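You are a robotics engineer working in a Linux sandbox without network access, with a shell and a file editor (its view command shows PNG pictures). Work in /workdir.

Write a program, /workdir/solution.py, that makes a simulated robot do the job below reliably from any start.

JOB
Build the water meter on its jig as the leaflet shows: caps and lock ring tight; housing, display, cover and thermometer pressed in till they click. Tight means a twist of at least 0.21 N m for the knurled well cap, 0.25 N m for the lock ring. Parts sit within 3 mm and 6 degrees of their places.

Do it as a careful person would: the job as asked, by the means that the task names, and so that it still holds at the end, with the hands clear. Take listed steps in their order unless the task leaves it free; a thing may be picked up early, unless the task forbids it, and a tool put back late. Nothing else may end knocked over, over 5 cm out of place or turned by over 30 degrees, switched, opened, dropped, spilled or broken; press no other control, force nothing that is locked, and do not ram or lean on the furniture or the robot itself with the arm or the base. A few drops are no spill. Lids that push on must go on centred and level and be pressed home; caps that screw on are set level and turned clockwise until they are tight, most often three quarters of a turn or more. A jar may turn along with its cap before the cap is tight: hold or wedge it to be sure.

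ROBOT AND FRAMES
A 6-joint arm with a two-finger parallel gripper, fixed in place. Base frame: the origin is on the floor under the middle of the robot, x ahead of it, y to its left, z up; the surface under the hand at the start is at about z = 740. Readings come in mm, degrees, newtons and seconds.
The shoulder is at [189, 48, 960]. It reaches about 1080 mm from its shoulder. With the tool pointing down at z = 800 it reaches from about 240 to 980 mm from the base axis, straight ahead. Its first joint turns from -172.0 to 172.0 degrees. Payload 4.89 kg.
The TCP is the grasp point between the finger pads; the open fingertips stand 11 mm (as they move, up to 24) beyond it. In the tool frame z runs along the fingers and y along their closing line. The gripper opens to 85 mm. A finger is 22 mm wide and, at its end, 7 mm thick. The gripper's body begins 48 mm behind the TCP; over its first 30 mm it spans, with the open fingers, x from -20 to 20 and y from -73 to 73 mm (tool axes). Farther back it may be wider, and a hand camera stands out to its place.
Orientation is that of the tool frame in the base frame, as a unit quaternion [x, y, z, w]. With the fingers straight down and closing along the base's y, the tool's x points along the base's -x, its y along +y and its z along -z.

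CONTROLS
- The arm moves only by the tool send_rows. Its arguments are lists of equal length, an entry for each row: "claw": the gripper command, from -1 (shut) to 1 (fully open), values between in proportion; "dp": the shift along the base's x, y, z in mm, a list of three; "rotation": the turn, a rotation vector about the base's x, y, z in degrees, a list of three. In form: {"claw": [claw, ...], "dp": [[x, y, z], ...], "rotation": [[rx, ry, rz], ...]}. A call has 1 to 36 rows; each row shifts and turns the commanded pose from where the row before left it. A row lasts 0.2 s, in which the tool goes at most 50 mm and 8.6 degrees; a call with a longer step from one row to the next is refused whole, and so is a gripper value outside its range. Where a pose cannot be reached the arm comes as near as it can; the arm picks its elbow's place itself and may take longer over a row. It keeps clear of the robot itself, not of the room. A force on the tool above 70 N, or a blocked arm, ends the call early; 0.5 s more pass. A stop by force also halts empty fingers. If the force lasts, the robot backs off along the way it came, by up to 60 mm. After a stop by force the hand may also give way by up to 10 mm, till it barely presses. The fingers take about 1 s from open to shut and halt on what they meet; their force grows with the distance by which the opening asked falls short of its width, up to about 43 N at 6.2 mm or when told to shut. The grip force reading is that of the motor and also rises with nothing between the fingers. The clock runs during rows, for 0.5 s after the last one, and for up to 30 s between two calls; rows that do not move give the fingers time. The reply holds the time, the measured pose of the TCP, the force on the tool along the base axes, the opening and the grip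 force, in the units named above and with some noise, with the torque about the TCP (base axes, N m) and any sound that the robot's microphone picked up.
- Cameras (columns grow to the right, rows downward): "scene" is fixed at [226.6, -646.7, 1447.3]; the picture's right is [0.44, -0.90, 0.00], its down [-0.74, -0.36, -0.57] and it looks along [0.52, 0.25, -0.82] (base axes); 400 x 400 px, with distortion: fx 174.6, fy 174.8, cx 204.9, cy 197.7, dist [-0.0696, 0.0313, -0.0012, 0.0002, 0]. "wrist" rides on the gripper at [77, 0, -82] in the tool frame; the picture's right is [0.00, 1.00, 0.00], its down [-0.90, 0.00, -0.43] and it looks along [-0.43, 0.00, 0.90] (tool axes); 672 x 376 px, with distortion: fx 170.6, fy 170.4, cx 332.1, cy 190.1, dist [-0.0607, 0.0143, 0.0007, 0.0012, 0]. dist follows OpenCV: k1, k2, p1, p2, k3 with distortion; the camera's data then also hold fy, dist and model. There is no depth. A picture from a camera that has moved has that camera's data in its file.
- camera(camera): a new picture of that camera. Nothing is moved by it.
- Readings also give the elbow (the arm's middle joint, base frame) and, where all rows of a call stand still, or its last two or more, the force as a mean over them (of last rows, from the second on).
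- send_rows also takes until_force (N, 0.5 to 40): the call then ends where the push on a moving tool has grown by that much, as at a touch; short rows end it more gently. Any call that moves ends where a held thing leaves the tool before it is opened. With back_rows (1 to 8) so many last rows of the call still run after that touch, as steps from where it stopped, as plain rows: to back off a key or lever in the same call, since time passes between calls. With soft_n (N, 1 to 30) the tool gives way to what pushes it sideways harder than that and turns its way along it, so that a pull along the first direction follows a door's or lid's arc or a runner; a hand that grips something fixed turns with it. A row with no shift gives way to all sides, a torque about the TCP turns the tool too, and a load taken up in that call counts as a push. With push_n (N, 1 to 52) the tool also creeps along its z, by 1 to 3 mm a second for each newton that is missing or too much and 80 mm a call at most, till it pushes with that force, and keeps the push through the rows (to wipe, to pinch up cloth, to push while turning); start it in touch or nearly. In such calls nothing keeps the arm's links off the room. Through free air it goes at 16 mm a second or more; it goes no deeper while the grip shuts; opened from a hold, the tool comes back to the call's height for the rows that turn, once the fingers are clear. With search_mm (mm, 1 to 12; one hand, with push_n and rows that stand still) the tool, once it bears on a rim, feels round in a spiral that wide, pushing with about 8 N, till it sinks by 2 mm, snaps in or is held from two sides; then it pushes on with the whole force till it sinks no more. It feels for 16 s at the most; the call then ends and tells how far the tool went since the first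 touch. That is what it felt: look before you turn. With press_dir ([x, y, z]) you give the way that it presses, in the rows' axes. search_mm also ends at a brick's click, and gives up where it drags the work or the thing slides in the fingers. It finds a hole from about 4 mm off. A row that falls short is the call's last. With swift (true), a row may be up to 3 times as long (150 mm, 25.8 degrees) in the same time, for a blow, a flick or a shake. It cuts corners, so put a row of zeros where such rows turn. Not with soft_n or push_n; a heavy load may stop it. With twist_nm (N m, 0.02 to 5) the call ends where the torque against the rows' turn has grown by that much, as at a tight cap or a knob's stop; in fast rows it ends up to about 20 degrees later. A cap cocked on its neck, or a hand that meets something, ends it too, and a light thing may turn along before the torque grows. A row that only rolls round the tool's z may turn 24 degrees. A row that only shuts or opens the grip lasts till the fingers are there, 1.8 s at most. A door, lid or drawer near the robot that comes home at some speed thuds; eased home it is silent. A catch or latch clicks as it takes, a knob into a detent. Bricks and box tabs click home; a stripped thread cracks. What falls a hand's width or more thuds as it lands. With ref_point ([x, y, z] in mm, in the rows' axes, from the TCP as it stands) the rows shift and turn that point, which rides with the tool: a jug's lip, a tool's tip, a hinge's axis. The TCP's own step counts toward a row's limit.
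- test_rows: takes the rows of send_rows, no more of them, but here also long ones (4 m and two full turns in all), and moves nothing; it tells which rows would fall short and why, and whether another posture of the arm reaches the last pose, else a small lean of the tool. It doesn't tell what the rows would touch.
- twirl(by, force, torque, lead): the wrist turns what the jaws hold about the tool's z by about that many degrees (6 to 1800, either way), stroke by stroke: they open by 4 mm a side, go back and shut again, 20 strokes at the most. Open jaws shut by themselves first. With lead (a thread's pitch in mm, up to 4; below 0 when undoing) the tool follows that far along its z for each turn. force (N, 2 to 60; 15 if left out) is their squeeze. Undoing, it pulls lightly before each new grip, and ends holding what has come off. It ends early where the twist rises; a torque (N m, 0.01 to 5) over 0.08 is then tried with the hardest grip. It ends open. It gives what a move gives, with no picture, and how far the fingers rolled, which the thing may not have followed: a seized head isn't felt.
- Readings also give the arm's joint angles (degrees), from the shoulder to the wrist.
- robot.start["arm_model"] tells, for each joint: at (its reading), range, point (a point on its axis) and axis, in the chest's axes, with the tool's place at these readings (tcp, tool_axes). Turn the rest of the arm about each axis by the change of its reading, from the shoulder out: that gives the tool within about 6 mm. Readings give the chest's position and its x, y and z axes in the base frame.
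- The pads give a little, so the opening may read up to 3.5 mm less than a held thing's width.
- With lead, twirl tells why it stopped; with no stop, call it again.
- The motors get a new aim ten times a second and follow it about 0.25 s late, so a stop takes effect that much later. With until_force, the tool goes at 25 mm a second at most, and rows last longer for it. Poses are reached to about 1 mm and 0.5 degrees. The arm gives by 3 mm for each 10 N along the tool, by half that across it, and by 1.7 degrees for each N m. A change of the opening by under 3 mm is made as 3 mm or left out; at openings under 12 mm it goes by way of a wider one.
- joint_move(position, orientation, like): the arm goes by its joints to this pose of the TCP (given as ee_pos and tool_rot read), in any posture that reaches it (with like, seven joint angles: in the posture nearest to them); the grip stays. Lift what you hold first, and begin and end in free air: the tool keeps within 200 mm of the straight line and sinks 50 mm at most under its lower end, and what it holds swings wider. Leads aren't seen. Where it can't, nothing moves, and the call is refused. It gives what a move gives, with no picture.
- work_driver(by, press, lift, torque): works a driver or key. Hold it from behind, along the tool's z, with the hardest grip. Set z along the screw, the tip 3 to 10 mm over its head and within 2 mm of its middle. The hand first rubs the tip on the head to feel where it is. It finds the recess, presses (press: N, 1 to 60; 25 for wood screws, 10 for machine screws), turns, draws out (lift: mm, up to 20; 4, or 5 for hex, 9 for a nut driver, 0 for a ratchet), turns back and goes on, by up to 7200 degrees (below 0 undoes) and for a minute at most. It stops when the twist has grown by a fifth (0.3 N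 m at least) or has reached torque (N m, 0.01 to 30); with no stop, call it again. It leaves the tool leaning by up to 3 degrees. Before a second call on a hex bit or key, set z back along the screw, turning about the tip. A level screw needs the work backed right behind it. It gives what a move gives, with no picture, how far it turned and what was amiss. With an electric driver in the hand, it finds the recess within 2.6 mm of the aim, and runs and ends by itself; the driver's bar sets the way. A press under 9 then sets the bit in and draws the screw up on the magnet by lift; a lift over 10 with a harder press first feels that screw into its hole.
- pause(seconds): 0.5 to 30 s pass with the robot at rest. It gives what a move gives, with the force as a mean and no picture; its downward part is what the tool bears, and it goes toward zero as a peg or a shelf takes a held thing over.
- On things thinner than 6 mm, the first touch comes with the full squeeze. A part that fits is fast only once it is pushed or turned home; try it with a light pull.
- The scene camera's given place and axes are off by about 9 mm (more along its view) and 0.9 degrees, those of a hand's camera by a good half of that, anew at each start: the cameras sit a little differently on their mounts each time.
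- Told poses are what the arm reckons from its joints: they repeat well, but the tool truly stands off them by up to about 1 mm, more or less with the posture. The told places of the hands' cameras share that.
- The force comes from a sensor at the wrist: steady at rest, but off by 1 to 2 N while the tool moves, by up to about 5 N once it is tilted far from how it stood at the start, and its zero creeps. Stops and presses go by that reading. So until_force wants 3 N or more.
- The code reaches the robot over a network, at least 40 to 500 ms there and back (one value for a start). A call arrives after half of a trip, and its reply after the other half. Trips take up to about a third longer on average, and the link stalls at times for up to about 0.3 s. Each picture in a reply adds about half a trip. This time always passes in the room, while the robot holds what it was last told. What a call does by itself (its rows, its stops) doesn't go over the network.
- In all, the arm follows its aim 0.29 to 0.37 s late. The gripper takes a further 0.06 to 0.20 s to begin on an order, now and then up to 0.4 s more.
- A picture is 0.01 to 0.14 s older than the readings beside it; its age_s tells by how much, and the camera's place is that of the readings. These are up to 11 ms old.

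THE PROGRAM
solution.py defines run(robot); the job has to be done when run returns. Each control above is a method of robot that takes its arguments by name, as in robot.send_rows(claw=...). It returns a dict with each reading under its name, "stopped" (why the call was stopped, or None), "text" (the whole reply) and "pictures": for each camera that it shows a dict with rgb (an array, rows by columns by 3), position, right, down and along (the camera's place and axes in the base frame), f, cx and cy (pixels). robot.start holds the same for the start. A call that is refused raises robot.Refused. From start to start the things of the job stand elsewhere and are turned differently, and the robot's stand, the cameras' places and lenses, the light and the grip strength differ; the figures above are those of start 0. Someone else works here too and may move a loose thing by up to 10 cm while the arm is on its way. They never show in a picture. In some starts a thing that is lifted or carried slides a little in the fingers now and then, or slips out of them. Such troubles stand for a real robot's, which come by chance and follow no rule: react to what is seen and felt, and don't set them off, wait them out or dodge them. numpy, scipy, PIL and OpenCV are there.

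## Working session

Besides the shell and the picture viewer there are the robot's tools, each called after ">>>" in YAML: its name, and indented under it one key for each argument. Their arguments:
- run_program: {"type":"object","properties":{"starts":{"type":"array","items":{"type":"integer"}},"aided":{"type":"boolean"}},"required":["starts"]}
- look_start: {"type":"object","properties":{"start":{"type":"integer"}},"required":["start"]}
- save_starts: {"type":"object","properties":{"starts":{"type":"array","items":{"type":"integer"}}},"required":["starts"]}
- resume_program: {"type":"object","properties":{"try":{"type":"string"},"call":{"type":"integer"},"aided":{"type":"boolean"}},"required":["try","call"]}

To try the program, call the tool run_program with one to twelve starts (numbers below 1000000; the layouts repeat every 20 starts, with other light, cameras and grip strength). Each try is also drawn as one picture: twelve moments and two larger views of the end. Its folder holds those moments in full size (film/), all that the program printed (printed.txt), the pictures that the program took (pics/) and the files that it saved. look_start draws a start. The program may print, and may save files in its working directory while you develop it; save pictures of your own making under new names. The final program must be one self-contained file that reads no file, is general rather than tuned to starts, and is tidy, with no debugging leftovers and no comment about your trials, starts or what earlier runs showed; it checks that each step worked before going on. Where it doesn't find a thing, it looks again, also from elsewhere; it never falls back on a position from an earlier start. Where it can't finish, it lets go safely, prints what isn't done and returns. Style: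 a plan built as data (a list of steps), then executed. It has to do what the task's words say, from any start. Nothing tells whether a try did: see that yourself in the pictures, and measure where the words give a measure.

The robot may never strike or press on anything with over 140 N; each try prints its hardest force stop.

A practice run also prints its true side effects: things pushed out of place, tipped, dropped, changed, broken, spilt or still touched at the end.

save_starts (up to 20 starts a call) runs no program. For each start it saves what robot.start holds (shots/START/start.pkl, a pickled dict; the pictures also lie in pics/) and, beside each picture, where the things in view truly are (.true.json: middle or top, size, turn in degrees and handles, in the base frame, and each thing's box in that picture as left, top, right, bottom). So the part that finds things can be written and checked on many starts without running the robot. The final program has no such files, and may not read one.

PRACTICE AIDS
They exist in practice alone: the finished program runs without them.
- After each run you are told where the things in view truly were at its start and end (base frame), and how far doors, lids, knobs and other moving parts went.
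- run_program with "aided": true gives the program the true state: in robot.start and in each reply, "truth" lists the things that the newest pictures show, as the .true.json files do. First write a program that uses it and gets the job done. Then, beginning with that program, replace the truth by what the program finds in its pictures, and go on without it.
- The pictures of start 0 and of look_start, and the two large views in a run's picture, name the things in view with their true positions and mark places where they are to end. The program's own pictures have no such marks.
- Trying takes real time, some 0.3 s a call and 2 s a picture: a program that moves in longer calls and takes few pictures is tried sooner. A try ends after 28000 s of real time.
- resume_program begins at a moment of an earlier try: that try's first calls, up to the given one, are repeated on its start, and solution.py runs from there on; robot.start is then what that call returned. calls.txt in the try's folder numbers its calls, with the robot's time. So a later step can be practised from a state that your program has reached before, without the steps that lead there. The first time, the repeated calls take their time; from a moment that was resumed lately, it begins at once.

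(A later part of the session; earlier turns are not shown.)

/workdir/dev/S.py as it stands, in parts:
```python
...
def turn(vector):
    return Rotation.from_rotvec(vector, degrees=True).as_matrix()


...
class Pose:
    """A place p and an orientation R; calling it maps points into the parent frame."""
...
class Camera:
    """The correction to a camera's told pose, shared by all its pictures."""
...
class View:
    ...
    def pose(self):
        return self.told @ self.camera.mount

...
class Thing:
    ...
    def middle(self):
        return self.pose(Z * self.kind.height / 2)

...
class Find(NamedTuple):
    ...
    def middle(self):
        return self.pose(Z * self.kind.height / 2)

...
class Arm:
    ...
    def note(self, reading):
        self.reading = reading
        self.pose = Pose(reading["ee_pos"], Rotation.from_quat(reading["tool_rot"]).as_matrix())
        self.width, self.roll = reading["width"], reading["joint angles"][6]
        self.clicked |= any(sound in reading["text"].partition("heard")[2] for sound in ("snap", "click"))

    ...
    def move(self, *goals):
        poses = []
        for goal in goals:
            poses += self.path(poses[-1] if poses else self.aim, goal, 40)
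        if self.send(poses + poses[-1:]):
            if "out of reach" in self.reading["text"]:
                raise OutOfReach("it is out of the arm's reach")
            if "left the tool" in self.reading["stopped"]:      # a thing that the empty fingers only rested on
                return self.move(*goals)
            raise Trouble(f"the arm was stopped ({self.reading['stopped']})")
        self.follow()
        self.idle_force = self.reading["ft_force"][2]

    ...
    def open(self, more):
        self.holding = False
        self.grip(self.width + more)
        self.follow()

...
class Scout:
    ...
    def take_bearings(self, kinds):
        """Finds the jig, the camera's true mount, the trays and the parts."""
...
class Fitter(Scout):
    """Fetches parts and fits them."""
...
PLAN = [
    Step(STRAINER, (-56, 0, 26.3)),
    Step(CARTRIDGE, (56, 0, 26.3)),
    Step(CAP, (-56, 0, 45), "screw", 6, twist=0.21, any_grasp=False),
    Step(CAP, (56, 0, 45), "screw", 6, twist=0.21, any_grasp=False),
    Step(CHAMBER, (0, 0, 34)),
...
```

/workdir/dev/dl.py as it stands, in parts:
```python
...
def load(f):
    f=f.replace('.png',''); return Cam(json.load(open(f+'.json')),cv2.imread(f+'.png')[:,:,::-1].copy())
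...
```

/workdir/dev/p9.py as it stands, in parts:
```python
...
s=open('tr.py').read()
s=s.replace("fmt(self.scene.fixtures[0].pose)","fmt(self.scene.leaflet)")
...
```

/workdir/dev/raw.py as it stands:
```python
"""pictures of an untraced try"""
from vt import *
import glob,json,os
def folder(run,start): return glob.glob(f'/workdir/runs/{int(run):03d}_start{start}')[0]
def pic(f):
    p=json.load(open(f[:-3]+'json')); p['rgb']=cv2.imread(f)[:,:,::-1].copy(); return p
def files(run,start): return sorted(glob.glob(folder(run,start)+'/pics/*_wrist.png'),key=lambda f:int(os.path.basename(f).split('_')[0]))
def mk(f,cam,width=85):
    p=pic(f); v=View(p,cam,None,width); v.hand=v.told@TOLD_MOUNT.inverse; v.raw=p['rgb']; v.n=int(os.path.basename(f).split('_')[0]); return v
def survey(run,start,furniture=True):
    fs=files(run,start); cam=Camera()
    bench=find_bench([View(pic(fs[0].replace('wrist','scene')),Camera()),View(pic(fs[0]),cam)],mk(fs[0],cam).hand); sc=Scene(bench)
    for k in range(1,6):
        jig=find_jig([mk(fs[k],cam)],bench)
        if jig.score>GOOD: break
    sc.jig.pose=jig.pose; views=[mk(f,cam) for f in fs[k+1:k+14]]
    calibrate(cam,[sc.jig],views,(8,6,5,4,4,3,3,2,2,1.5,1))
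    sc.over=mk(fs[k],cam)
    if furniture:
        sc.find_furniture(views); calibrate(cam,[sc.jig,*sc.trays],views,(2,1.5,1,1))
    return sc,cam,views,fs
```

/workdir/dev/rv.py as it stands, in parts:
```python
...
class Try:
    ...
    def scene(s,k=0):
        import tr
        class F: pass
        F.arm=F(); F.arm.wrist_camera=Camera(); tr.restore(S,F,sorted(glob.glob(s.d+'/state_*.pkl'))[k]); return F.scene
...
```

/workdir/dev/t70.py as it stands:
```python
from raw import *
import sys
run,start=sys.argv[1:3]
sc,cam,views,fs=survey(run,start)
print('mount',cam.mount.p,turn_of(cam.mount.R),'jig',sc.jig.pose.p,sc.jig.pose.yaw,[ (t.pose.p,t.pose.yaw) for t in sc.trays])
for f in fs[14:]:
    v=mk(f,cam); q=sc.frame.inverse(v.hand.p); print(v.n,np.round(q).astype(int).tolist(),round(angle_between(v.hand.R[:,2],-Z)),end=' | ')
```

```bash
cd /workdir; cp dev/S.py solution.py; cut -c1-150 runs/032_start331/printed.txt | head -14
```

```text
8 rows [100.8 -11.2  80.1] [3.8 0.  0.2] 13.6 None 
3 rows [100.8 -11.2  80.2] [ 3.6 -0.2  0.5] 27.2 None 
3 rows [100.8 -12.3 124.8] [ 3.1 -0.6 -0.2] 27.2 None 
2 rows [100.6 -11.1 128.2] [ 3.1 -0.6  0.1] 27.2 None 
13 rows [  0.3  -0.4 172.8] [ 0.5 -0.8  0.5] 22.4 None 
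11 rows [ -0.1   0.3 156.3] [ 0.7 -0.4  0.8] 22.4 stopped in row 11: the force on the tool changed by as much as was asked; the commanded pose now lie
8 rows [ -0.    0.5 154.6] [-1.8  0.9 16.4] 22.8 None 
8 rows [ -0.    0.5 154.8] [ 0.3 -0.4  3.1] 22.4 None 
above -0.03402858955098509
2 rows [  0.1   0.4 168.3] [ 0.3 -0.4  0.2] 22.4 None 
15 rows [358.    9.8  86.5] [ 1.1 -0.3  0.5] 72.1 None 
2 rows [358.   10.   78.4] [ 0.1 -0.4  0.5] 72.1 None 
2 rows [356.8  10.2  62.7] [0.4 0.  0.9] 72.1 None 
4 rows [356.8  10.   48.4] [-0.1 -0.5  0.7] 72.1 None 
```

```bash
cd /workdir; cmp dev/S.py solution.py && cp dev/S.py dev/sol_033.py && cp -r dev/src dev/src_033; cd dev; python3 - <<'E'
from raw import *
import S
# smoke test of take_bearings on the recorded pictures of a try
d=folder(25,333); fs=files(25,333)
class R:
    class Refused(Exception): pass
    def __init__(s):
        s.k=0; w=pic(fs[0]); s.pose=mk(fs[0],Camera()).hand; s.start=dict(s.read(),pictures=dict(scene=pic(fs[0].replace('wrist','scene')),wrist=w))
    def read(s): return {'ee_pos':s.pose.p,'tool_rot':Rotation.from_matrix(s.pose.R).as_quat(),'width':85,'joint angles':[0]*7,'text':'','stopped':None,'ft_force':[0,0,0]}
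    def send_rows(s,claw,dp,rotation,**k):
        for d,r in zip(dp,rotation): s.pose=Pose(s.pose.p+d,turn(np.array(r))@s.pose.R)
        return s.read()
    def camera(s,camera): s.k+=1; return dict(pictures=dict(wrist=pic(fs[s.k])))
F=Fitter(R()); F.take_bearings([s.kind for s in PLAN]); print([(p.kind.name[:6],p.pose and p.middle.round().tolist()) for p in F.scene.parts])
E
```

```text
[('mesh s', [950.0, -180.0, 759.0]), ('non-re', [913.0, -218.0, 759.0]), ('knurle', [876.0, -82.0, 755.0]), ('knurle', [895.0, -128.0, 755.0]), ('measur', [756.0, -143.0, 763.0]), ('impell', [779.0, -241.0, 771.0]), ('bowl s', [819.0, 11.0, 752.0]), ('drive ', [425.0, -354.0, 748.0]), ('sealin', [768.0, -57.0, 759.0]), ('lock r', [692.0, -116.0, 756.0]), ('shield', [572.0, -506.0, 750.0]), ('head h', [466.0, -537.0, 763.0]), ('lithiu', [423.0, -446.0, 756.0]), ('lithiu', [559.0, -412.0, 752.0]), ('meter ', [330.0, -514.0, 759.0]), ('displa', [307.0, -420.0, 750.0]), ('plug-i', None), ('head c', [412.0, -608.0, 764.0]), ('thermo', [438.0, -387.0, 751.0])]
```

>>> run_program:
  starts: [336,337,338,339,340,341,342,343,344,345,346,347]

```text
start 336: the program ran to its end; ended at 2021 s after 797 calls; force stops 0; side effects: none; picture: runs/033_start336/film.png
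truly, at the start (base frame, mm): mesh strainer middle [744.0, -306.0, 763.0], turned 145.0 degrees; non-return cartridge middle [717.0, -276.0, 763.0], turned -166.0 degrees; measuring chamber middle [776.0, -202.0, 763.0], turned -105.0 degrees; impeller middle [761.0, -135.0, 771.0], turned -176.0 degrees; drive magnet middle [458.0, -530.0, 748.0], turned 176.0 degrees; bowl seal middle [795.0, -45.0, 752.0], turned -148.0 degrees; sealing bell middle [718.0, -92.0, 759.0], turned -148.0 degrees; shield ring middle [501.0, -578.0, 750.0], turned 170.0 degrees; lithium cell middle [392.0, -371.0, 753.0], turned -8.0 degrees; lithium cell middle [179.0, -549.0, 753.0], turned 62.0 degrees; meter circuit board middle [264.0, -578.0, 759.0], turned -135.0 degrees; knurled well cap middle [826.0, -158.0, 755.0], turned -145.0 degrees; knurled well cap middle [833.0, -94.0, 755.0], turned 70.0 degrees; lock ring middle [641.0, -139.0, 756.0], turned -148.0 degrees; head housing middle [416.0, -603.0, 763.0], turned -135.0 degrees; display block middle [286.0, -484.0, 752.0], turned 13.0 degrees
truly, at the end (base frame, mm): lithium cell middle [578.0, -387.0, 837.0], turned 108.0 degrees; meter circuit board middle [597.0, -406.0, 857.0], turned -135.0 degrees; knurled well cap middle [558.0, -446.0, 796.0], turned 89.0 degrees; knurled well cap middle [637.0, -367.0, 796.0], turned 75.0 degrees; lock ring middle [597.0, -406.0, 806.0], turned 161.0 degrees; head housing middle [597.0, -406.0, 839.0], turned -135.0 degrees; display block middle [597.0, -405.0, 862.0], turned -135.0 degrees; head cover middle [352.0, -666.0, 764.0], turned -135.0 degrees; plug-in thermometer middle [426.0, -703.0, 747.0], turned 67.0 degrees; meter body jig middle [597.0, -406.0,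 771.0], turned -135.0 degrees; head parts tray middle [359.0, -567.0, 748.0], turned -135.0 degrees; wet parts tray middle [762.0, -163.0, 745.0], turned -148.0 degrees
plug-in thermometer: something is in the fingers' way
plug-in thermometer: something is in the fingers' way
plug-in thermometer: something is in the fingers' way
plug-in thermometer: something is in the fingers' way
plug-in thermometer: something is in the fingers' way
plug-in thermometer: the plug-in thermometer is nowhere in sight
plug-in thermometer: the plug-in thermometer is nowhere in sight
Stopped: the plug-in thermometer could not be fitted.
Not done: plug-in thermometer, head cover

start 337: the program ran to its end; ended at 955 s after 444 calls; force stops 0; side effects: none; picture: runs/033_start337/film.png
truly, at the start (base frame, mm): mesh strainer middle [674.0, -78.0, 763.0], turned 85.0 degrees; non-return cartridge middle [774.0, -42.0, 763.0], turned 142.0 degrees; measuring chamber middle [660.0, -149.0, 763.0], turned 154.0 degrees; impeller middle [636.0, 89.0, 771.0], turned -124.0 degrees; drive magnet middle [502.0, -411.0, 744.0], turned -39.0 degrees; bowl seal middle [704.0, 111.0, 752.0], turned -140.0 degrees; sealing bell middle [765.0, 55.0, 759.0], turned 40.0 degrees; shield ring middle [413.0, -438.0, 750.0], turned -134.0 degrees; lithium cell middle [280.0, -292.0, 757.0], turned 7.0 degrees; lithium cell middle [301.0, -322.0, 757.0], turned -95.0 degrees; meter circuit board middle [188.0, -445.0, 759.0], turned -132.0 degrees; knurled well cap middle [830.0, -85.0, 751.0], turned 176.0 degrees; knurled well cap middle [762.0, -94.0, 755.0], turned -50.0 degrees; lock ring middle [559.0, -16.0, 756.0], turned 135.0 degrees; head housing middle [318.0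, -464.0, 763.0], turned 64.0 degrees; display block middle [236.0, -333.0, 752.0], turned 118.0 degrees
truly, at the end (base frame, mm): knurled well cap middle [488.0, -304.0, 796.0], turned 78.0 degrees; knurled well cap middle [568.0, -226.0, 796.0], turned -46.0 degrees; lock ring middle [528.0, -265.0, 806.0], turned 128.0 degrees; head housing middle [528.0, -265.0, 839.0], turned 44.0 degrees; display block middle [529.0, -265.0, 862.0], turned -135.0 degrees; head cover middle [528.0, -265.0, 856.0], turned -136.0 degrees; plug-in thermometer middle [470.0, -322.0, 803.0], turned -126.0 degrees; meter body jig middle [528.0, -265.0, 771.0], turned -136.0 degrees; wet parts tray middle [689.0, -11.0, 745.0], turned -140.0 degrees; head parts tray middle [283.0, -430.0, 748.0], turned -132.0 degrees
The water meter is built.

start 338: the program ran to its end; ended at 973 s after 454 calls; force stops 0; side effects: none; picture: runs/033_start338/film.png
truly, at the start (base frame, mm): mesh strainer middle [732.0, -150.0, 763.0], turned 136.0 degrees; non-return cartridge middle [841.0, -104.0, 763.0], turned 119.0 degrees; measuring chamber middle [715.0, -100.0, 763.0], turned 40.0 degrees; impeller middle [747.0, -23.0, 771.0], turned -15.0 degrees; drive magnet middle [415.0, -268.0, 744.0], turned 81.0 degrees; bowl seal middle [745.0, 83.0, 752.0], turned -135.0 degrees; sealing bell middle [819.0, 31.0, 759.0], turned -51.0 degrees; shield ring middle [354.0, -379.0, 750.0], turned -168.0 degrees; lithium cell middle [307.0, -445.0, 757.0], turned -56.0 degrees; lithium cell middle [346.0, -316.0, 757.0], turned -47.0 degrees; meter circuit board middle [248.0, -425.0, 759.0], turned -135.0 degrees; knurled well cap middle [790.0, -83.0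, 755.0], turned 113.0 degrees; knurled well cap middle [827.0, -163.0, 751.0], turned 81.0 degrees; lock ring middle [637.0, -72.0, 756.0], turned 120.0 degrees; head housing middle [400.0, -450.0, 763.0], turned -135.0 degrees; display block middle [500.0, -464.0, 749.0], turned -152.0 degrees
truly, at the end (base frame, mm): knurled well cap middle [637.0, -225.0, 796.0], turned 105.0 degrees; knurled well cap middle [558.0, -305.0, 796.0], turned 128.0 degrees; lock ring middle [597.0, -265.0, 806.0], turned 114.0 degrees; head housing middle [597.0, -265.0, 839.0], turned -135.0 degrees; display block middle [597.0, -266.0, 862.0], turned -135.0 degrees; head cover middle [597.0, -265.0, 856.0], turned -135.0 degrees; plug-in thermometer middle [540.0, -323.0, 803.0], turned -92.0 degrees; meter body jig middle [597.0, -265.0, 771.0], turned -135.0 degrees; wet parts tray middle [742.0, -40.0, 745.0], turned -135.0 degrees; head parts tray middle [343.0, -415.0, 748.0], turned -135.0 degrees
The water meter is built.

start 339: the program ran to its end; ended at 1207 s after 488 calls; force stops 0; side effects: none; picture: runs/033_start339/film.png
truly, at the start (base frame, mm): measuring chamber middle [944.0, -62.0, 763.0], turned 28.0 degrees; impeller middle [943.0, -172.0, 771.0], turned 161.0 degrees; drive magnet middle [450.0, -346.0, 744.0], turned -92.0 degrees; bowl seal middle [946.0, 81.0, 752.0], turned -137.0 degrees; sealing bell middle [888.0, -13.0, 759.0], turned -127.0 degrees; shield ring middle [604.0, -380.0, 750.0], turned 44.0 degrees; lithium cell middle [552.0, -370.0, 757.0], turned 174.0 degrees; lithium cell middle [579.0, -624.0, 753.0], turned 97.0 degrees; meter circuit board middle [441.0, -472.0, 759.0], turned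 -135.0 degrees; knurled well cap middle [890.0, -127.0, 755.0], turned 146.0 degrees; knurled well cap middle [1078.0, -47.0, 755.0], turned -84.0 degrees; lock ring middle [813.0, -55.0, 756.0], turned -30.0 degrees; head housing middle [607.0, -504.0, 763.0], turned -21.0 degrees; display block middle [589.0, -300.0, 749.0], turned 154.0 degrees; head cover middle [529.0, -560.0, 764.0], turned -135.0 degrees; plug-in thermometer middle [502.0, -497.0, 751.0], turned 127.0 degrees
truly, at the end (base frame, mm): knurled well cap middle [814.0, -261.0, 796.0], turned 150.0 degrees; knurled well cap middle [735.0, -340.0, 796.0], turned -61.0 degrees; lock ring middle [774.0, -301.0, 806.0], turned -35.0 degrees; head housing middle [774.0, -301.0, 839.0], turned 45.0 degrees; display block middle [774.0, -300.0, 863.0], turned -135.0 degrees; head cover middle [774.0, -301.0, 856.0], turned -135.0 degrees; plug-in thermometer middle [717.0, -358.0, 803.0], turned -165.0 degrees; meter body jig middle [774.0, -301.0, 771.0], turned -135.0 degrees; head parts tray middle [536.0, -461.0, 748.0], turned -135.0 degrees; wet parts tray middle [937.0, -42.0, 745.0], turned -137.0 degrees
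The water meter is built.

start 340: the program ran to its end; ended at 1103 s after 491 calls; force stops 0; side effects: none; picture: runs/033_start340/film.png
truly, at the start (base frame, mm): mesh strainer middle [765.0, -237.0, 763.0], turned 34.0 degrees; non-return cartridge middle [814.0, -144.0, 763.0], turned -62.0 degrees; measuring chamber middle [698.0, -52.0, 763.0], turned -89.0 degrees; impeller middle [800.0, -98.0, 771.0], turned -8.0 degrees; bowl seal middle [782.0, -1.0, 752.0], turned -138.0 degrees; sealing bell middle [900.0, -139.0, 759.0], turned 39.0 degrees; shield ring middle [342.0, -505.0, 750.0], turned 55.0 degrees; lithium cell middle [331.0, -559.0, 757.0], turned 44.0 degrees; lithium cell middle [471.0, -413.0, 753.0], turned 48.0 degrees; meter circuit board middle [263.0, -547.0, 759.0], turned -136.0 degrees; knurled well cap middle [865.0, -72.0, 755.0], turned -118.0 degrees; knurled well cap middle [792.0, -203.0, 755.0], turned 45.0 degrees; lock ring middle [648.0, -121.0, 756.0], turned -138.0 degrees; head housing middle [414.0, -574.0, 763.0], turned -136.0 degrees; display block middle [475.0, -488.0, 752.0], turned 98.0 degrees; head cover middle [350.0, -637.0, 764.0], turned -136.0 degrees
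truly, at the end (base frame, mm): knurled well cap middle [672.0, -332.0, 796.0], turned 141.0 degrees; knurled well cap middle [592.0, -411.0, 796.0], turned -70.0 degrees; lock ring middle [632.0, -372.0, 806.0], turned -130.0 degrees; head housing middle [632.0, -372.0, 839.0], turned -134.0 degrees; display block middle [632.0, -373.0, 862.0], turned -135.0 degrees; head cover middle [632.0, -372.0, 856.0], turned -136.0 degrees; plug-in thermometer middle [575.0, -429.0, 803.0], turned -95.0 degrees; meter body jig middle [632.0, -372.0, 771.0], turned -135.0 degrees; wet parts tray middle [771.0, -124.0, 745.0], turned -138.0 degrees; head parts tray middle [359.0, -537.0, 748.0], turned -136.0 degrees
impeller: it slipped out of the fingers
head cover: it slipped out of the fingers
The water meter is built.

start 341: the program ran to its end; ended at 923 s after 422 calls; force stops 0; side effects: none; picture: runs/033_start341/film.png
truly, at the start (base frame, mm): mesh strainer middle [859.0, -109.0, 763.0], turned 153.0 degrees; non-return cartridge middle [602.0, -33.0, 759.0], turned -100.0 degrees; measuring chamber middle [740.0, -84.0, 763.0], turned -132.0 degrees; impeller middle [813.0, 32.0, 771.0], turned 117.0 degrees; drive magnet middle [472.0, -295.0, 748.0], turned -31.0 degrees; bowl seal middle [799.0, 106.0, 752.0], turned -132.0 degrees; sealing bell middle [739.0, 40.0, 759.0], turned -132.0 degrees; shield ring middle [426.0, -199.0, 746.0], turned 56.0 degrees; lithium cell middle [315.0, -470.0, 757.0], turned 142.0 degrees; lithium cell middle [271.0, -313.0, 753.0], turned -156.0 degrees; meter circuit board middle [299.0, -401.0, 759.0], turned -135.0 degrees; knurled well cap middle [863.0, -21.0, 755.0], turned -58.0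 degrees; knurled well cap middle [628.0, 49.0, 751.0], turned 61.0 degrees; lock ring middle [678.0, -27.0, 756.0], turned -132.0 degrees; head housing middle [461.0, -438.0, 763.0], turned -135.0 degrees; display block middle [345.0, -296.0, 752.0], turned -135.0 degrees
truly, at the end (base frame, mm): knurled well cap middle [593.0, -269.0, 796.0], turned -38.0 degrees; knurled well cap middle [672.0, -190.0, 796.0], turned 66.0 degrees; lock ring middle [633.0, -230.0, 806.0], turned -140.0 degrees; head housing middle [633.0, -230.0, 839.0], turned -135.0 degrees; display block middle [633.0, -230.0, 862.0], turned -135.0 degrees; head cover middle [633.0, -230.0, 856.0], turned -135.0 degrees; plug-in thermometer middle [575.0, -287.0, 803.0], turned -150.0 degrees; meter body jig middle [633.0, -230.0, 771.0], turned -135.0 degrees; head parts tray middle [395.0, -390.0, 748.0], turned -135.0 degrees; wet parts tray middle [801.0, -17.0, 745.0], turned -132.0 degrees
meter circuit board: it slipped out of the fingers
The water meter is built.

start 342: the program ran to its end; ended at 1224 s after 551 calls; force stops 0; side effects: none; picture: runs/033_start342/film.png
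truly, at the start (base frame, mm): non-return cartridge middle [864.0, -102.0, 763.0], turned -38.0 degrees; measuring chamber middle [775.0, -156.0, 763.0], turned -103.0 degrees; impeller middle [812.0, -60.0, 771.0], turned -140.0 degrees; drive magnet middle [543.0, -398.0, 744.0], turned 120.0 degrees; bowl seal middle [800.0, 42.0, 752.0], turned -130.0 degrees; sealing bell middle [813.0, -224.0, 759.0], turned 20.0 degrees; shield ring middle [425.0, -465.0, 750.0], turned -122.0 degrees; lithium cell middle [555.0, -572.0, 753.0], turned -7.0 degrees; lithium cell middle [396.0, -328.0, 753.0], turned -71.0 degrees; meter circuit board middle [334.0, -507.0, 759.0], turned -135.0 degrees; knurled well cap middle [873.0, -12.0, 755.0], turned -139.0 degrees; knurled well cap middle [748.0, -20.0, 755.0], turned 12.0 degrees; lock ring middle [684.0, -96.0, 756.0], turned -130.0 degrees; head housing middle [503.0, -519.0, 763.0], turned -152.0 degrees; display block middle [472.0, -407.0, 752.0], turned -2.0 degrees; head cover middle [423.0, -595.0, 764.0], turned -135.0 degrees
truly, at the end (base frame, mm): knurled well cap middle [629.0, -375.0, 796.0], turned 86.0 degrees; knurled well cap middle [708.0, -296.0, 796.0], turned 3.0 degrees; lock ring middle [668.0, -335.0, 806.0], turned -136.0 degrees; head housing middle [668.0, -335.0, 839.0], turned -135.0 degrees; display block middle [669.0, -335.0, 862.0], turned -135.0 degrees; head cover middle [668.0, -335.0, 856.0], turned -135.0 degrees; plug-in thermometer middle [611.0, -392.0, 803.0], turned 162.0 degrees; meter body jig middle [668.0, -335.0, 771.0], turned -135.0 degrees; wet parts tray middle [807.0, -81.0, 745.0], turned -130.0 degrees; head parts tray middle [430.0, -496.0, 748.0],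 turned -135.0 degrees
The water meter is built.

start 343: the program ran to its end; ended at 961 s after 429 calls; force stops 0; side effects: none; picture: runs/033_start343/film.png
truly, at the start (base frame, mm): mesh strainer middle [721.0, -226.0, 763.0], turned 91.0 degrees; non-return cartridge middle [702.0, -156.0, 763.0], turned -170.0 degrees; measuring chamber middle [621.0, -163.0, 763.0], turned -138.0 degrees; impeller middle [688.0, -103.0, 771.0], turned -138.0 degrees; drive magnet middle [265.0, -571.0, 748.0], turned -62.0 degrees; bowl seal middle [700.0, 20.0, 752.0], turned -138.0 degrees; sealing bell middle [632.0, -40.0, 759.0], turned -138.0 degrees; shield ring middle [356.0, -342.0, 746.0], turned 126.0 degrees; lithium cell middle [351.0, -435.0, 757.0], turned -5.0 degrees; lithium cell middle [276.0, -388.0, 757.0], turned 130.0 degrees; meter circuit board middle [199.0, -560.0, 759.0], turned -125.0 degrees; knurled well cap middle [755.0, -24.0, 755.0], turned 28.0 degrees; knurled well cap middle [774.0, -132.0, 755.0], turned 114.0 degrees; lock ring middle [565.0, -100.0, 756.0], turned -138.0 degrees; head housing middle [353.0, -558.0, 763.0], turned -125.0 degrees; display block middle [269.0, -312.0, 748.0], turned -130.0 degrees
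truly, at the end (base frame, mm): knurled well cap middle [567.0, -296.0, 796.0], turned 38.0 degrees; knurled well cap middle [487.0, -375.0, 796.0], turned -7.0 degrees; lock ring middle [527.0, -335.0, 806.0], turned 171.0 degrees; head housing middle [527.0, -335.0, 839.0], turned -135.0 degrees; display block middle [527.0, -335.0, 862.0], turned -135.0 degrees; head cover middle [527.0, -335.0, 856.0], turned -135.0 degrees; plug-in thermometer middle [470.0, -392.0, 803.0], turned -166.0 degrees; meter body jig middle [527.0, -335.0, 771.0], turned -135.0 degrees; wet parts tray middle [688.0, -103.0, 745.0], turned -138.0 degrees; head parts tray middle [292.0, -533.0, 748.0], turned -125.0 degrees
The water meter is built.

start 344: the program ran to its end; ended at 998 s after 450 calls; force stops 0; side effects: none; picture: runs/033_start344/film.png
truly, at the start (base frame, mm): mesh strainer middle [881.0, -300.0, 759.0], turned 152.0 degrees; non-return cartridge middle [868.0, -250.0, 763.0], turned 133.0 degrees; measuring chamber middle [752.0, -221.0, 763.0], turned 31.0 degrees; impeller middle [810.0, -247.0, 771.0], turned 61.0 degrees; drive magnet middle [338.0, -471.0, 748.0], turned -59.0 degrees; bowl seal middle [821.0, -14.0, 752.0], turned -135.0 degrees; sealing bell middle [776.0, -119.0, 759.0], turned 106.0 degrees; shield ring middle [493.0, -528.0, 750.0], turned -102.0 degrees; lithium cell middle [465.0, -393.0, 753.0], turned -44.0 degrees; lithium cell middle [266.0, -536.0, 757.0], turned 148.0 degrees; meter circuit board middle [302.0, -585.0, 759.0], turned -133.0 degrees; knurled well cap middle [991.0, -172.0, 751.0], turned -162.0 degrees; knurled well cap middle [938.0, -119.0, 755.0], turned 128.0 degrees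; lock ring middle [869.0, -162.0, 756.0], turned -61.0 degrees; head housing middle [455.0, -604.0, 763.0], turned -133.0 degrees; display block middle [507.0, -424.0, 748.0], turned -35.0 degrees
truly, at the end (base frame, mm): knurled well cap middle [629.0, -446.0, 796.0], turned 101.0 degrees; knurled well cap middle [708.0, -367.0, 796.0], turned 137.0 degrees; lock ring middle [669.0, -406.0, 806.0], turned -66.0 degrees; head housing middle [669.0, -406.0, 839.0], turned -135.0 degrees; display block middle [668.0, -406.0, 862.0], turned -135.0 degrees; head cover middle [669.0, -406.0, 856.0], turned -135.0 degrees; plug-in thermometer middle [611.0, -464.0, 803.0], turned -121.0 degrees; meter body jig middle [669.0, -406.0, 771.0], turned -135.0 degrees; wet parts tray middle [816.0, -137.0, 745.0], turned -135.0 degrees; head parts tray middle [397.0, -571.0, 748.0], turned -133.0 degrees; water meter leaflet middle [754.0, -596.0, 873.0], turned -134.0 degrees
The water meter is built.

start 345: the program ran to its end; ended at 923 s after 452 calls; force stops 0; side effects: none; picture: runs/033_start345/film.png
truly, at the start (base frame, mm): measuring chamber middle [876.0, -140.0, 763.0], turned -38.0 degrees; impeller middle [1061.0, -141.0, 767.0], turned -121.0 degrees; drive magnet middle [537.0, -451.0, 748.0], turned -84.0 degrees; bowl seal middle [908.0, 42.0, 752.0], turned -138.0 degrees; sealing bell middle [841.0, -19.0, 759.0], turned -138.0 degrees; shield ring middle [596.0, -463.0, 750.0], turned -147.0 degrees; lithium cell middle [573.0, -424.0, 757.0], turned 71.0 degrees; lithium cell middle [704.0, -479.0, 753.0], turned 117.0 degrees; meter circuit board middle [435.0, -549.0, 759.0], turned -135.0 degrees; lock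 ring middle [775.0, -80.0, 756.0], turned -138.0 degrees; head housing middle [608.0, -593.0, 763.0], turned -50.0 degrees; display block middle [465.0, -449.0, 752.0], turned -19.0 degrees; head cover middle [498.0, -618.0, 764.0], turned -125.0 degrees; plug-in thermometer middle [560.0, -507.0, 751.0], turned 35.0 degrees; head parts tray middle [530.0, -538.0, 748.0], turned -135.0 degrees; meter body jig middle [739.0, -336.0, 771.0], turned -135.0 degrees
truly, at the end (base frame, mm): knurled well cap middle [699.0, -376.0, 796.0], turned 163.0 degrees; knurled well cap middle [779.0, -296.0, 796.0], turned 144.0 degrees; lock ring middle [739.0, -336.0, 806.0], turned -143.0 degrees; head housing middle [739.0, -336.0, 839.0], turned 45.0 degrees; display block middle [740.0, -336.0, 862.0], turned -135.0 degrees; head cover middle [739.0, -336.0, 856.0], turned -135.0 degrees; plug-in thermometer middle [682.0, -393.0, 803.0], turned -178.0 degrees; meter body jig middle [739.0, -336.0, 771.0], turned -135.0 degrees; wet parts tray middle [898.0, -81.0, 745.0], turned -138.0 degrees; head parts tray middle [530.0, -538.0, 748.0], turned -135.0 degrees
The water meter is built.

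start 346: the program ran to its end; ended at 901 s after 426 calls; force stops 0; side effects: none; picture: runs/033_start346/film.png
truly, at the start (base frame, mm): mesh strainer middle [925.0, 14.0, 763.0], turned 148.0 degrees; measuring chamber middle [739.0, -57.0, 763.0], turned -128.0 degrees; impeller middle [761.0, 11.0, 771.0], turned -40.0 degrees; drive magnet middle [366.0, -337.0, 748.0], turned 137.0 degrees; bowl seal middle [785.0, 137.0, 752.0], turned -128.0 degrees; sealing bell middle [717.0, 79.0, 759.0], turned 80.0 degrees; shield ring middle [504.0, -351.0, 750.0], turned 45.0 degrees; lithium cell middle [469.0, -240.0, 753.0], turned -97.0 degrees; lithium cell middle [251.0, -335.0, 753.0], turned 71.0 degrees; meter circuit board middle [299.0, -421.0, 759.0], turned -133.0 degrees; knurled well cap middle [843.0, 67.0, 755.0], turned -28.0 degrees; knurled well cap middle [906.0, 58.0, 755.0], turned -92.0 degrees; lock ring middle [673.0, -5.0, 756.0], turned -128.0 degrees; head housing middle [448.0, -422.0, 763.0], turned -8.0 degrees; display block middle [346.0, -380.0, 752.0], turned -53.0 degrees; head cover middle [391.0, -505.0, 764.0], turned -133.0 degrees
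truly, at the end (base frame, mm): knurled well cap middle [673.0, -191.0, 796.0], turned -36.0 degrees; knurled well cap middle [593.0, -270.0, 796.0], turned -92.0 degrees; lock ring middle [633.0, -230.0, 806.0], turned -137.0 degrees; head housing middle [633.0, -230.0, 839.0], turned 45.0 degrees; display block middle [633.0, -230.0, 862.0], turned -135.0 degrees; head cover middle [633.0, -230.0, 856.0], turned -135.0 degrees; plug-in thermometer middle [576.0, -288.0, 803.0], turned -86.0 degrees; meter body jig middle [633.0, -230.0, 771.0], turned -135.0 degrees; wet parts tray middle [795.0, 14.0, 745.0], turned -128.0 degrees; head parts tray middle [394.0, -406.0, 748.0], turned -133.0 degrees
knurled well cap: it slipped out of the fingers
The water meter is built.

start 347: the program ran to its end; ended at 890 s after 431 calls; force stops 0; side effects: none; picture: runs/033_start347/film.png
truly, at the start (base frame, mm): mesh strainer middle [803.0, -105.0, 763.0], turned 138.0 degrees; measuring chamber middle [719.0, -71.0, 763.0], turned -162.0 degrees; impeller middle [743.0, -165.0, 771.0], turned 133.0 degrees; drive magnet middle [383.0, -356.0, 748.0], turned 145.0 degrees; bowl seal middle [768.0, 118.0, 752.0], turned -138.0 degrees; sealing bell middle [707.0, 34.0, 759.0], turned 155.0 degrees; shield ring middle [439.0, -386.0, 750.0], turned -126.0 degrees; lithium cell middle [267.0, -321.0, 753.0], turned -93.0 degrees; lithium cell middle [317.0, -479.0, 757.0], turned -121.0 degrees; meter circuit board middle [253.0, -464.0, 759.0], turned -135.0 degrees; knurled well cap middle [796.0, 27.0, 755.0], turned -52.0 degrees; knurled well cap middle [859.0, -8.0, 755.0], turned 149.0 degrees; lock ring middle [634.0, -2.0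, 756.0], turned -138.0 degrees; head housing middle [405.0, -489.0, 763.0], turned -135.0 degrees; display block middle [414.0, -306.0, 750.0], turned 80.0 degrees; head cover middle [341.0, -552.0, 764.0], turned -135.0 degrees
truly, at the end (base frame, mm): knurled well cap middle [558.0, -306.0, 796.0], turned -33.0 degrees; knurled well cap middle [637.0, -226.0, 796.0], turned 154.0 degrees; lock ring middle [598.0, -266.0, 806.0], turned -146.0 degrees; head housing middle [598.0, -266.0, 839.0], turned -135.0 degrees; display block middle [598.0, -267.0, 862.0], turned -135.0 degrees; head cover middle [598.0, -266.0, 856.0], turned -135.0 degrees; plug-in thermometer middle [540.0, -323.0, 803.0], turned -176.0 degrees; meter body jig middle [598.0, -266.0, 771.0], turned -135.0 degrees; wet parts tray middle [757.0, -5.0, 745.0], turned -138.0 degrees; head parts tray middle [349.0, -453.0, 748.0], turned -135.0 degrees; water meter leaflet middle [792.0, -353.0, 873.0], turned -133.0 degrees
The water meter is built.
```

```bash
cd /workdir/dev; python3 t70.py 33 336 | cut -c1-4000; echo; python3 - <<'E'
import json
from S import *
for s in (16,1016):
  for c in ('scene','wrist'):
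    for t in (lambda j:j if isinstance(j,list) else j.get('things',j))(json.load(open(f'/workdir/shots/{s}/pics/000_{c}.true.json'))):
        if 'thermo' in t['name'] or 'tray' in t['name'] or 'leaflet' in t['name']: print(s,c,t)
E
```

```text
mount [0.55 1.06 2.74] [-0.69 -0.43 -0.65] jig [ 596.99 -405.86  740.  ] -135.0446692637648 [(array([ 358.63, -566.44,  740.  ]), np.float64(-135.026271986123)), (array([ 761.82, -162.78,  740.  ]), np.float64(-148.23835165701135))]
37 [-153, -108, 124] 0 | 40 [370, 103, 80] 30 | 42 [330, 132, 78] 30 | 45 [289, 102, 77] 30 | 51 [-174, 32, 84] 0 | 63 [-56, -1, 124] 0 | 67 [-177, -9, 85] 0 | 80 [56, 0, 123] 0 | 83 [-388, -56, 67] 0 | 137 [-57, 0, 127] 0 | 141 [-338, -15, 66] 0 | 192 [56, -1, 129] 0 | 195 [-271, -19, 81] 0 | 206 [-1, -1, 132] 0 | 208 [-309, -77, 102] 0 | 219 [-1, 0, 144] 0 | 222 [-395, -117, 51] 0 | 233 [0, -1, 129] 0 | 236 [186, -11, 55] 0 | 247 [-1, -1, 155] 0 | 250 [-308, -138, 75] 0 | 261 [-1, -1, 151] 0 | 264 [-219, -158, 62] 0 | 303 [0, 0, 133] 0 | 306 [188, 53, 56] 0 | 316 [-1, 0, 151] 0 | 320 [266, 10, 75] 0 | 335 [0, -1, 147] 0 | 340 [120, -170, 67] 0 | 348 [0, 27, 134] 0 | 353 [0, 26, 167] 0 | 356 [396, -195, 67] 0 | 365 [0, -28, 134] 0 | 370 [0, -29, 167] 1 | 373 [357, -116, 66] 0 | 384 [-1, 0, 186] 0 | 387 [150, -103, 123] 0 | 389 [350, -103, 124] 0 | 391 [349, 47, 122] 0 | 393 [149, 46, 122] 0 | 396 [-18, -12, 148] 0 | 398 [-10, -8, 152] 30 | 401 [-1, 67, 120] 0 | 404 [10, -7, 153] 30 | 406 [18, -12, 148] 0 | 410 [-150, 47, 123] 0 | 412 [-349, 46, 123] 0 | 414 [-351, -103, 123] 0 | 416 [-150, -103, 123] 0 | 419 [274, -166, 61] 0 | 435 [-1, -1, 192] 0 | 438 [348, 96, 57] 0 | 445 [370, 103, 89] 30 | 447 [331, 131, 78] 30 | 449 [290, 102, 78] 30 | 454 [348, 96, 56] 0 | 461 [368, 104, 89] 30 | 463 [330, 132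, 79] 30 | 465 [289, 103, 78] 30 | 467 [371, 103, 79] 30 | 469 [330, 131, 77] 30 | 472 [290, 104, 77] 30 | 476 [349, 96, 56] 0 | 483 [370, 103, 89] 30 | 485 [330, 131, 78] 30 | 487 [289, 102, 77] 30 | 490 [370, 103, 79] 30 | 492 [330, 132, 77] 30 | 494 [290, 104, 77] 30 | 497 [150, -104, 123] 0 | 499 [349, -103, 123] 0 | 501 [349, 46, 123] 0 | 503 [149, 45, 123] 0 | 506 [-16, -12, 156] 0 | 508 [-10, -9, 160] 30 | 511 [-1, 66, 122] 0 | 514 [9, -8, 160] 30 | 516 [16, -12, 156] 0 | 519 [-150, 46, 123] 0 | 522 [-351, 47, 123] 0 | 524 [-350, -103, 123] 0 | 526 [-150, -103, 123] 0 | 528 [387, 109, 79] 30 | 530 [346, 138, 77] 30 | 532 [307, 110, 77] 30 | 534 [-378, -164, 108] 0 | 536 [-198, -165, 108] 0 | 539 [-18, -164, 108] 0 | 541 [162, -166, 108] 0 | 543 [341, -165, 108] 0 | 545 [367, 15, 108] 0 | 547 [197, 15, 107] 0 | 550 [16, 15, 155] 0 | 553 [-163, 16, 108] 0 | 555 [-342, 15, 108] 0 | 558 [110, 8, 194] 30 | 560 [69, 37, 194] 30 | 562 [29, 9, 194] 30 | 566 [387, 109, 77] 30 | 568 [346, 138, 77] 30 | 570 [306, 110, 78] 30 | 574 [348, 96, 56] 0 | 581 [369, 101, 90] 30 | 583 [330, 131, 78] 30 | 585 [288, 102, 77] 30 | 588 [388, 109, 79] 30 | 590 [348, 138, 78] 30 | 592 [307, 110, 78] 30 | 595 [149, -104, 123] 0 | 597 [349, -104, 122] 0 | 599 [349, 46, 123] 0 | 601 [150, 47, 123] 0 | 604 [-17, -12, 155] 0 | 606 [-9, -8, 160] 30 | 609 [0, 66, 121] 0 | 612 [9, -8, 161] 30 | 614 [17, -13, 156] 0 | 617 [-151, 47, 124] 0 | 619 [-350, 46, 123] 0 | 621 [-351, -104, 123] 0 | 623 [-151, -103, 123] 0 | 626 [387, 109, 79] 30 | 628 [347, 138, 77] 30 | 630 [307, 110, 77] 30 | 632 [-378, -164, 108] 0 | 634 [-199, -164, 108] 0 | 636 [-18, -164, 108] 0 | 638 [162, -165, 108] 0 | 640 [342, -166, 107] 0 | 642 [367, 15, 108] 0 | 644 [197, 15, 108] 0 | 647 [17, 15, 156] 0 | 650 [-163, 15, 108]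 0 | 652 [-343, 16, 108] 0 | 655 [109, 8, 194] 30 | 658 [70, 36, 194] 30 | 660 [30, 9, 193] 30 | 663 [388, 110, 77] 30 | 665 [347, 139, 78] 30 | 667 [305, 109, 77] 30 | 672 [348, 96, 56] 0 | 679 [370, 103, 88] 30 | 681 [329, 131, 78] 30 | 683 [290, 102, 77] 30 | 685 [386, 109, 79] 30 | 687 [347, 138, 78] 30 | 689 [306, 109, 77] 30 | 692 [149, -104, 122] 0 | 694 [349, -105, 123] 0 | 696 [350, 45, 123] 0 | 698 [149, 46, 123] 0 | 701 [-17, -11, 156] 0 | 703 [-10, -8, 159] 30 | 706 [0, 66, 121] 0 | 709 [9, -8, 161] 30 | 711 [16, -12, 157] 0 | 715 [-150, 47, 123] 0 | 717 [-351, 46, 123] 0 | 719 [-350, -104, 123] 0 | 721 [-151, -104, 123] 0 | 723 [388, 110, 80] 30 | 725 [347, 139, 77] 30 | 727 [307, 109, 78] 30 | 729 [-379, -164, 108] 0 | 731 [-198, -164, 109] 0 | 733 [-18, -165, 108] 0 | 735 [162, -165, 108] 0 | 737 [342, -166, 108] 0 | 739 [367, 16, 108] 0 | 741 [197, 1
```

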